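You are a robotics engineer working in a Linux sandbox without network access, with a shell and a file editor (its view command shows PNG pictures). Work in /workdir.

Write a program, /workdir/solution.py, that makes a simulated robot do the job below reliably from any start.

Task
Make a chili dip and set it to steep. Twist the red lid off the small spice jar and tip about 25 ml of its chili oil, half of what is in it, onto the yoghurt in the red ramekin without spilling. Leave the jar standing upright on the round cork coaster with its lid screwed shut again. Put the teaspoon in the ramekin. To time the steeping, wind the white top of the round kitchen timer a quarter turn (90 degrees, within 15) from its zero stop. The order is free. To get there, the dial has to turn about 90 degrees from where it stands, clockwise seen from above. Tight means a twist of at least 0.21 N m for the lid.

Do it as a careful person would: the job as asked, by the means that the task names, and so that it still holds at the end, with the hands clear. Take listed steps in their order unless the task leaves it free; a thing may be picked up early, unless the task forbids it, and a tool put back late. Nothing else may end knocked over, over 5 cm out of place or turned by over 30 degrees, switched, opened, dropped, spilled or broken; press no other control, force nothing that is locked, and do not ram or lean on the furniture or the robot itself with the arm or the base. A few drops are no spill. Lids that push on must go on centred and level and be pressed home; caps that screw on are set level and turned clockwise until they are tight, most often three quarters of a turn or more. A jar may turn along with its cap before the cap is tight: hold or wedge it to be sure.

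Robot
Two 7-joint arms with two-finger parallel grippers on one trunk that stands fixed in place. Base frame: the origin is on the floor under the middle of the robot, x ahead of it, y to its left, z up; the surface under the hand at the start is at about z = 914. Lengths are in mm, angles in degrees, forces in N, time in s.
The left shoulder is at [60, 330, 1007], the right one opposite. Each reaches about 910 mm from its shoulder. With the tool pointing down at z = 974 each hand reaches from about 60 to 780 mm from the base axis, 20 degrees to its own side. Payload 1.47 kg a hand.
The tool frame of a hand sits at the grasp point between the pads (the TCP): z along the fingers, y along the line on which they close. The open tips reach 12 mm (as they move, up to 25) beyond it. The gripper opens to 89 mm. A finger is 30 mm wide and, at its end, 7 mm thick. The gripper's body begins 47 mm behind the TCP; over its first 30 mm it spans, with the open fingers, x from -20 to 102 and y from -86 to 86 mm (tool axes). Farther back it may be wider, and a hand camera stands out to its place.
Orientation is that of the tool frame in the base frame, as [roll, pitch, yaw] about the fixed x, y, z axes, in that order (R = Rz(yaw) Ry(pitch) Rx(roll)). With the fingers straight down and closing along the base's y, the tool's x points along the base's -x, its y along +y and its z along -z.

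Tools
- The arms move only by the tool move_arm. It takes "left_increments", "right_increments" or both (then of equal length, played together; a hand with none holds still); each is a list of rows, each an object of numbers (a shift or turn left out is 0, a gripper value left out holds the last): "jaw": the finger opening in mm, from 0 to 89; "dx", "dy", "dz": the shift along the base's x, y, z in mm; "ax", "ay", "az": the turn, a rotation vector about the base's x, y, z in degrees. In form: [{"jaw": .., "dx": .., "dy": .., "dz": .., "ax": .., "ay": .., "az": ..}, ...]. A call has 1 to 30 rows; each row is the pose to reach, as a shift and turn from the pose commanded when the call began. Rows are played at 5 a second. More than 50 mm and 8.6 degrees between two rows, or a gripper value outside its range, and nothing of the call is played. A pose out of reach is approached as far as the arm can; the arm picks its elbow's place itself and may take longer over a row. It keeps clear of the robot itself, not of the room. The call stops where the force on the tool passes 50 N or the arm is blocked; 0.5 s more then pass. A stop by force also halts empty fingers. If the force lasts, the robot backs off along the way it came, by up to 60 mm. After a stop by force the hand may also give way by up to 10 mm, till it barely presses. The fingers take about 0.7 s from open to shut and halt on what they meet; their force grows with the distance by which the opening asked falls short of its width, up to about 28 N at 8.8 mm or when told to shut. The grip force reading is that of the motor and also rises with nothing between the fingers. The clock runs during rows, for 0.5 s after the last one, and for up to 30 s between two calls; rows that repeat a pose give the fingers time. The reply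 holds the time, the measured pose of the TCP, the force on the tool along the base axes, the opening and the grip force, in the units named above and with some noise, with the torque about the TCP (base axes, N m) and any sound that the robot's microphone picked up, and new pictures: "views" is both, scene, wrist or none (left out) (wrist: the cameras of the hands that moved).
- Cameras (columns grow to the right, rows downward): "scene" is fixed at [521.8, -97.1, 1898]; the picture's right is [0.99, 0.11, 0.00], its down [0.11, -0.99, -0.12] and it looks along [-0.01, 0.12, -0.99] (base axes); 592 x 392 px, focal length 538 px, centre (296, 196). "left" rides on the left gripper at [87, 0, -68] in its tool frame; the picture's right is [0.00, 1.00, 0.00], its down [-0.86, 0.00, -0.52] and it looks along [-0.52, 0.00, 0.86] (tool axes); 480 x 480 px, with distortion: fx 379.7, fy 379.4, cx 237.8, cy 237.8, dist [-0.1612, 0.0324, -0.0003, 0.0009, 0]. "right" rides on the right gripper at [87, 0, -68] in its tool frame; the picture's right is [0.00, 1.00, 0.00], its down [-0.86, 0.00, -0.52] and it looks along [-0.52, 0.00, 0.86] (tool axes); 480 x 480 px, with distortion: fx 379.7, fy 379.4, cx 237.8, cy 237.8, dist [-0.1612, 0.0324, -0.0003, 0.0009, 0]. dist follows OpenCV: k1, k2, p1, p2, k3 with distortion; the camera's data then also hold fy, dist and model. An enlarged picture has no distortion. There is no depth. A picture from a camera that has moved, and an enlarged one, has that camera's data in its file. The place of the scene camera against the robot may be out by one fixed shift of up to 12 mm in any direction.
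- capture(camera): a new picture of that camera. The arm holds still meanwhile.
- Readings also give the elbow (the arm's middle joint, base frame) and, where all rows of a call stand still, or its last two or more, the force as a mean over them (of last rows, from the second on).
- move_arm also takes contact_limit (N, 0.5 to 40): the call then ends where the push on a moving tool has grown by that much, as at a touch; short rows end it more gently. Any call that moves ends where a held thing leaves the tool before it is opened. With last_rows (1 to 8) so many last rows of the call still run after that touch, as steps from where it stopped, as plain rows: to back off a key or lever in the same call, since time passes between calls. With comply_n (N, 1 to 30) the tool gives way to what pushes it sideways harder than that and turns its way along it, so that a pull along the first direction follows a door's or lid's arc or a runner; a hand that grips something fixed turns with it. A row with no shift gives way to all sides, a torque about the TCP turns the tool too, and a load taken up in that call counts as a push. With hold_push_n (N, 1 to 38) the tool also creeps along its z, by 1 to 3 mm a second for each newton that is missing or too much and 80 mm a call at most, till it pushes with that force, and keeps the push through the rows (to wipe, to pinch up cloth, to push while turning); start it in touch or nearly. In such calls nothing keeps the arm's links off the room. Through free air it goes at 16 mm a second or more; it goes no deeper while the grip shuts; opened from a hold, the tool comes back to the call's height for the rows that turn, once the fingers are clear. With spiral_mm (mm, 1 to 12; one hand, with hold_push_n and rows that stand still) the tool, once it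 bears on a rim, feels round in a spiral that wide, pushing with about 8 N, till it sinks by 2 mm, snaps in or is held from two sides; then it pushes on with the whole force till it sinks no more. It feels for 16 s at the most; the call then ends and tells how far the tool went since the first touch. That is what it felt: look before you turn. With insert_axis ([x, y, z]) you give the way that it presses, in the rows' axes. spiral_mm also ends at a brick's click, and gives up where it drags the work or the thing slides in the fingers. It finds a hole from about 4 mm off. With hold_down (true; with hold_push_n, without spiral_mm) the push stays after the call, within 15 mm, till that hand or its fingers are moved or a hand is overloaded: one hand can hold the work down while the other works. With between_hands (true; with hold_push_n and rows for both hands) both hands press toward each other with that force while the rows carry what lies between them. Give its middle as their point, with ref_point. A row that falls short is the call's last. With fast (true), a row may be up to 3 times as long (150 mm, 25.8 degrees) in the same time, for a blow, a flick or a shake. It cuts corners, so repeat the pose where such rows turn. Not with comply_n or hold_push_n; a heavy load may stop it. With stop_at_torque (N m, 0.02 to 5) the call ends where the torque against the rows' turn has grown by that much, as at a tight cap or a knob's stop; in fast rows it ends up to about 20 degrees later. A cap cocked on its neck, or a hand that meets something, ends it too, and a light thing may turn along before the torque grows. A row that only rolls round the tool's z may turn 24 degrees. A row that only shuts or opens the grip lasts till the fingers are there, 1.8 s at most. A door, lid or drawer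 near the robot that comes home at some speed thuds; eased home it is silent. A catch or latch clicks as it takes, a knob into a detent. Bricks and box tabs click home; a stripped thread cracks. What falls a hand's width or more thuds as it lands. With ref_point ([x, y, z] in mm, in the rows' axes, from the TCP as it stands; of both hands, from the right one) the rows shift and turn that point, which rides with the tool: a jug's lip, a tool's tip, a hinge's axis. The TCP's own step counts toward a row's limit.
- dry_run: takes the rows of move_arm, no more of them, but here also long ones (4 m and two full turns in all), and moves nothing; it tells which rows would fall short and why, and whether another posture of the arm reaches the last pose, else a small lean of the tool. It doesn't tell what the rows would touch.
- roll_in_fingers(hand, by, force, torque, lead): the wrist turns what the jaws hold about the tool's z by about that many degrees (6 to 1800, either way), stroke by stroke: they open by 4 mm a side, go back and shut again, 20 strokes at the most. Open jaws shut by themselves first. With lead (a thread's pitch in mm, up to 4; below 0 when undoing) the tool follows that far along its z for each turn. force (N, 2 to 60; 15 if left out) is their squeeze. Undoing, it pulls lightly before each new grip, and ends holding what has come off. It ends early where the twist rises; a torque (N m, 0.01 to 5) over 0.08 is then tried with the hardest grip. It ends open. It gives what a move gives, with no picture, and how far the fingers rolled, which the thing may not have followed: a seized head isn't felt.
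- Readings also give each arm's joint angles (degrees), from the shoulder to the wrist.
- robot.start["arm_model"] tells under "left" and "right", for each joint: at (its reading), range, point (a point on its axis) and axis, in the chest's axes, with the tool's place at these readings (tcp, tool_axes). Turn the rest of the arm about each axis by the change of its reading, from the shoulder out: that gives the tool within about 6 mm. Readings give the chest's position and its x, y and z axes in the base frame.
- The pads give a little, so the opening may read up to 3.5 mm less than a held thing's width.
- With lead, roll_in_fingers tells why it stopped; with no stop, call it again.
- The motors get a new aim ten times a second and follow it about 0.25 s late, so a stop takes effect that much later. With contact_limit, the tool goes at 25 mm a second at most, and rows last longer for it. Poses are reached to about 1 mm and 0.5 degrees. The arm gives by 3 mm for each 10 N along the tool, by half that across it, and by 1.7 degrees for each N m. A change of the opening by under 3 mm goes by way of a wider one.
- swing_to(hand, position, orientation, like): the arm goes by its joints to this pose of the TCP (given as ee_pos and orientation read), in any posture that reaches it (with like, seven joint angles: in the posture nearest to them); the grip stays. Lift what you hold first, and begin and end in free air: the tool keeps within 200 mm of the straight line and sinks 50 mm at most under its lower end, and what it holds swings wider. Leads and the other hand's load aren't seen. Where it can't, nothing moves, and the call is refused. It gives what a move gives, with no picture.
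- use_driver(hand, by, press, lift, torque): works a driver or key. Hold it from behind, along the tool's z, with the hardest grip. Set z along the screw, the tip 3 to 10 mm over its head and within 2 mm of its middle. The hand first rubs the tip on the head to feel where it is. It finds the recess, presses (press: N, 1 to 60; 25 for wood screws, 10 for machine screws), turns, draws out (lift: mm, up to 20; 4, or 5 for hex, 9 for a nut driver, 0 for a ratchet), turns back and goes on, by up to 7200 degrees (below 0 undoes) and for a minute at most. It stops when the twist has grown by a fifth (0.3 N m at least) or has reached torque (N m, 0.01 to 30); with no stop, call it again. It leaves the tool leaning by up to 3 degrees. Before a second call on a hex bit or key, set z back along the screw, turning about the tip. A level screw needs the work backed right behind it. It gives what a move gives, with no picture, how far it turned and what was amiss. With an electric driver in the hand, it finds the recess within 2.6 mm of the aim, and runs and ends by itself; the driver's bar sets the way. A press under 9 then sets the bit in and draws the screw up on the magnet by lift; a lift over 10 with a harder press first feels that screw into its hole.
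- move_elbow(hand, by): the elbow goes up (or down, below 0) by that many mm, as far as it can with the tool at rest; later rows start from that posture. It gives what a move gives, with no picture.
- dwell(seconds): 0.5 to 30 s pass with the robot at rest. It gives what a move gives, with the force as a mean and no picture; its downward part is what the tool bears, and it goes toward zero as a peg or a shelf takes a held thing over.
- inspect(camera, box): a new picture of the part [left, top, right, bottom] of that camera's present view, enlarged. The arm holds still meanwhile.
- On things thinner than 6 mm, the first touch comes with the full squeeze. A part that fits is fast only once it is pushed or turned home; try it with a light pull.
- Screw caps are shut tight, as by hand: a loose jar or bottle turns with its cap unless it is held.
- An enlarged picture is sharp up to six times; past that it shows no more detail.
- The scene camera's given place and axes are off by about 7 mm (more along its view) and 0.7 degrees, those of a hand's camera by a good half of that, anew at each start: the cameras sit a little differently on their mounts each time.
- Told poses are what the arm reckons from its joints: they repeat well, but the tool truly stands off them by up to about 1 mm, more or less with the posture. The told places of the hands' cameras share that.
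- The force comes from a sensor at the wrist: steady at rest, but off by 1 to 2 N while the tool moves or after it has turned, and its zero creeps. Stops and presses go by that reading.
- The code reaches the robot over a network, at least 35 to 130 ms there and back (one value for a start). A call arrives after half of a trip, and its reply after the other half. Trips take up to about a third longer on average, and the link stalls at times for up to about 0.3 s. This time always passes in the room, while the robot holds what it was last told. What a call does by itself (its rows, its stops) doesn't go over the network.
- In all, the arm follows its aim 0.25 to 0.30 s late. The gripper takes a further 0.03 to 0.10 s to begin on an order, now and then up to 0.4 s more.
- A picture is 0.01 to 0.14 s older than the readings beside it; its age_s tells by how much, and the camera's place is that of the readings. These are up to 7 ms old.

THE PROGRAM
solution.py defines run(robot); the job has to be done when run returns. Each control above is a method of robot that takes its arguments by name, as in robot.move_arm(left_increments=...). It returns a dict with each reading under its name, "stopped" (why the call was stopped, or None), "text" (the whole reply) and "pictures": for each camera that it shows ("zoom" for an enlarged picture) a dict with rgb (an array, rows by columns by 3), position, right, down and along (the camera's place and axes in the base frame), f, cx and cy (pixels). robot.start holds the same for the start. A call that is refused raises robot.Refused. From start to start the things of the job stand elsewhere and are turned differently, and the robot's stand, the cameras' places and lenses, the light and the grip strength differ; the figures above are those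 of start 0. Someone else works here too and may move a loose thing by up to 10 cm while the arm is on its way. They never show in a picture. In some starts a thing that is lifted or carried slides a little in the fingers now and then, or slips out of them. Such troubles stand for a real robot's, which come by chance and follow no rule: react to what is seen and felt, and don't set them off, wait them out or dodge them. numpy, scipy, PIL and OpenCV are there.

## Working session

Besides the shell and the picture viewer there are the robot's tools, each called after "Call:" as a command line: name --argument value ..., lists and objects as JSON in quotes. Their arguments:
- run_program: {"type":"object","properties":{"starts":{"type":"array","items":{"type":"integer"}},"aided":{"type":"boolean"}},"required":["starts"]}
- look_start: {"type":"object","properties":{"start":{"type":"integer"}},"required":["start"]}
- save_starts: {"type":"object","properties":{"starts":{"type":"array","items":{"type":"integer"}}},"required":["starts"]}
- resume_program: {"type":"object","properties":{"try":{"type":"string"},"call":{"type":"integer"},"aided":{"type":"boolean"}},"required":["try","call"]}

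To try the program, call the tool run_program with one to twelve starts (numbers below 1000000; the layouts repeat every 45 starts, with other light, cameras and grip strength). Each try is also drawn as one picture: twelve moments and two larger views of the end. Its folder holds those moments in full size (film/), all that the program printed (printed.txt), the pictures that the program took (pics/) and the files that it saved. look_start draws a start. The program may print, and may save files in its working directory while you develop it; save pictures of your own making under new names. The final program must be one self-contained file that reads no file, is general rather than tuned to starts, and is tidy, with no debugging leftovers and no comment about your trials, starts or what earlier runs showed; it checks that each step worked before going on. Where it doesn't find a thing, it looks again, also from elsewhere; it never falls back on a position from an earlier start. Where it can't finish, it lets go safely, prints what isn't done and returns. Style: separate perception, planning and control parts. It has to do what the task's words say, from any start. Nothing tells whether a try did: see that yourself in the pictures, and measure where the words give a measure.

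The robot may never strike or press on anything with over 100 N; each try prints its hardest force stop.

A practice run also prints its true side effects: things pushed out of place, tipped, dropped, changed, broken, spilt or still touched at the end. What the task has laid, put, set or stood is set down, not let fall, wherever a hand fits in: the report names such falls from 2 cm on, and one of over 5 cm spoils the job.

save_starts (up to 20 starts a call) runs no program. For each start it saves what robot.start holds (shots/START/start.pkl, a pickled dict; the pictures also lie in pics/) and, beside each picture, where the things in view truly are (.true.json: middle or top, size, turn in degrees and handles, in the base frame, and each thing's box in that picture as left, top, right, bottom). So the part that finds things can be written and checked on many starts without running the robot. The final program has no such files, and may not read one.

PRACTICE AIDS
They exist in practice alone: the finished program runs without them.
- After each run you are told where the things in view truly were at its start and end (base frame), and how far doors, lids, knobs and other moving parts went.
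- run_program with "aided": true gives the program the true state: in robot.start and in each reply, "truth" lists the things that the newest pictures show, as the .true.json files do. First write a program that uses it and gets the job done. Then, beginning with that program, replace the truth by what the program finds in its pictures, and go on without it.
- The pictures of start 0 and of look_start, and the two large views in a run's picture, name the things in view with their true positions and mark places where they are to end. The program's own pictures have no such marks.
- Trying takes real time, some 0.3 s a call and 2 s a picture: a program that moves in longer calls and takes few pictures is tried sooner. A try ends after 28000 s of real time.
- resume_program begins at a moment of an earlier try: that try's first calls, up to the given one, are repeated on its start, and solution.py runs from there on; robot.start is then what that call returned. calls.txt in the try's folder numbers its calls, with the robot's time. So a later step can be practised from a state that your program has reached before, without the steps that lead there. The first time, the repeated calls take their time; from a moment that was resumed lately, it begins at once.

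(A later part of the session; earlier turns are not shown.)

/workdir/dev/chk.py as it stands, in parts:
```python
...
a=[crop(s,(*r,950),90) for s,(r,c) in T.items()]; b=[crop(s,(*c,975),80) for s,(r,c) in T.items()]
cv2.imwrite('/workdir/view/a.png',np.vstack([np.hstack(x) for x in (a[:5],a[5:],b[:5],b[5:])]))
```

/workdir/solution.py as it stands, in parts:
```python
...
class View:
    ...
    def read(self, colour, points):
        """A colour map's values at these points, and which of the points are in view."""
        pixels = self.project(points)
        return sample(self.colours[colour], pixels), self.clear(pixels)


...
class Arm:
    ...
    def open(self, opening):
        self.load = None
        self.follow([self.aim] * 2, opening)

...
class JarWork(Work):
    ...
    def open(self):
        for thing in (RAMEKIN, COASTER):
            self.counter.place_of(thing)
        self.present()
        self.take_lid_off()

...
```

```bash
cd /workdir; cmp solution.py runs/041_start1338/solution.py && echo same_as_last_run; diff runs/040_start1349/solution.py solution.py | grep -c '^[<>]'; awk 'length>100' solution.py | wc -l; tail -3 solution.py; cd dev; python3 - <<'E'
import re
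s=open('chk.py').read()
s=re.sub(r"T=\{.*\}\n","T={1318:((431,72),(566,-4)),1319:((295,-166),(574,89)),1326:((337,-193),(594,132)),1334:((373,-301),(618,4)),1338:((551,-145),(587,203)),1339:((419,-62),(604,194)),1345:((495,-152),(657,68)),1347:((373,34),(559,55)),1348:((412,-25),(693,150)),1349:((492,-343),(447,-97))}\n",s).replace('039_','040_')
s=s.replace("cv2.imwrite(","b[-1]=b[-1]; cv2.imwrite(")
exec(s)
E
```

```text
same_as_last_run
24
0
             ("putting the timer back", timer, timer.put_back)]
    undone = [name for name, work, step in steps if not attempt(work, step)]
    print("Not done: " + "; ".join(undone) if undone else "The chili dip is steeping.")
```

View /workdir/view/a.png

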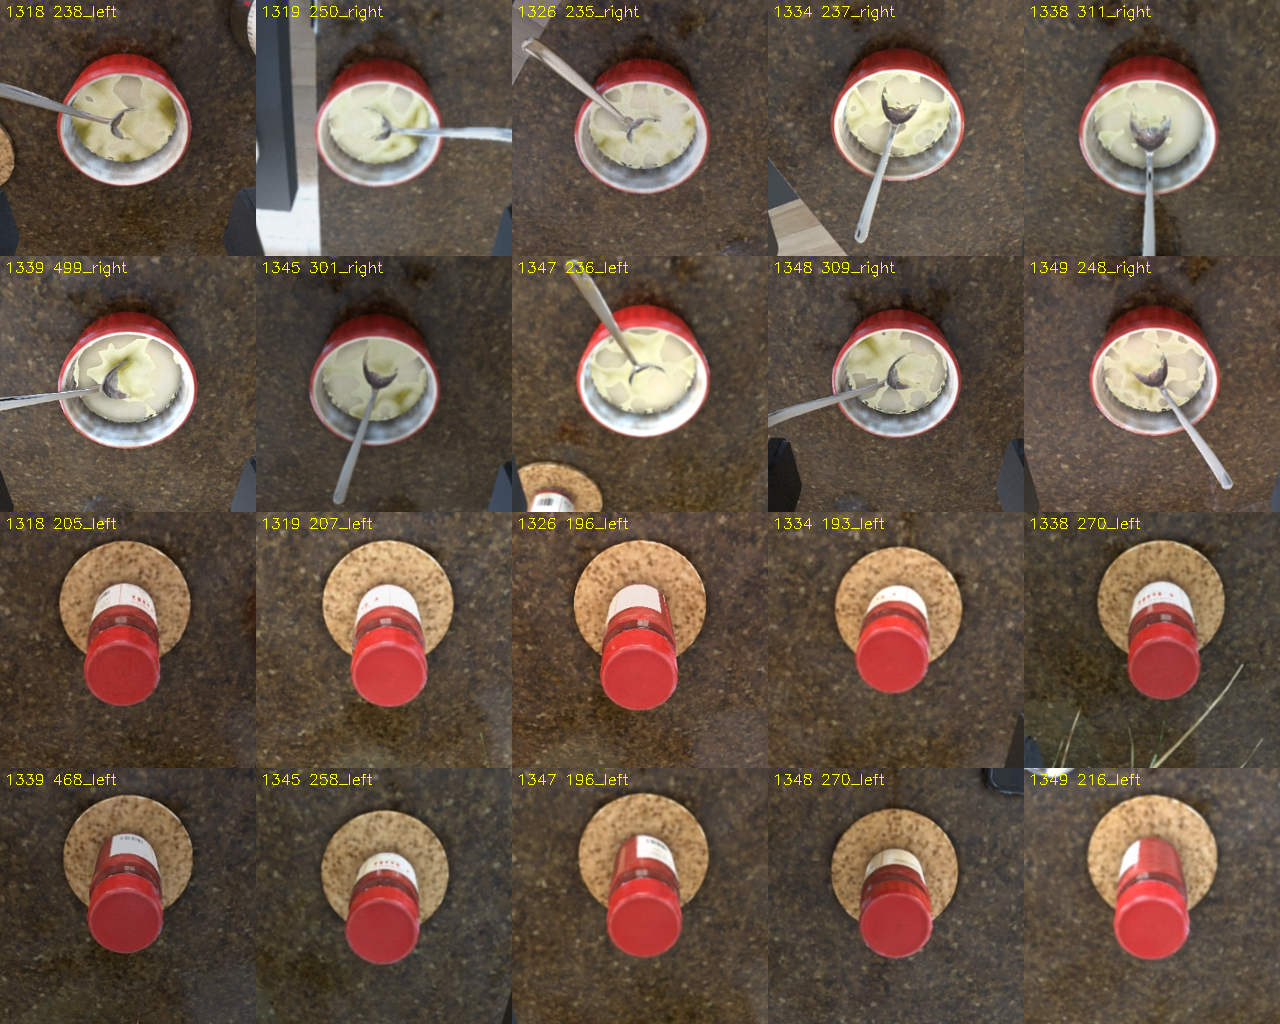

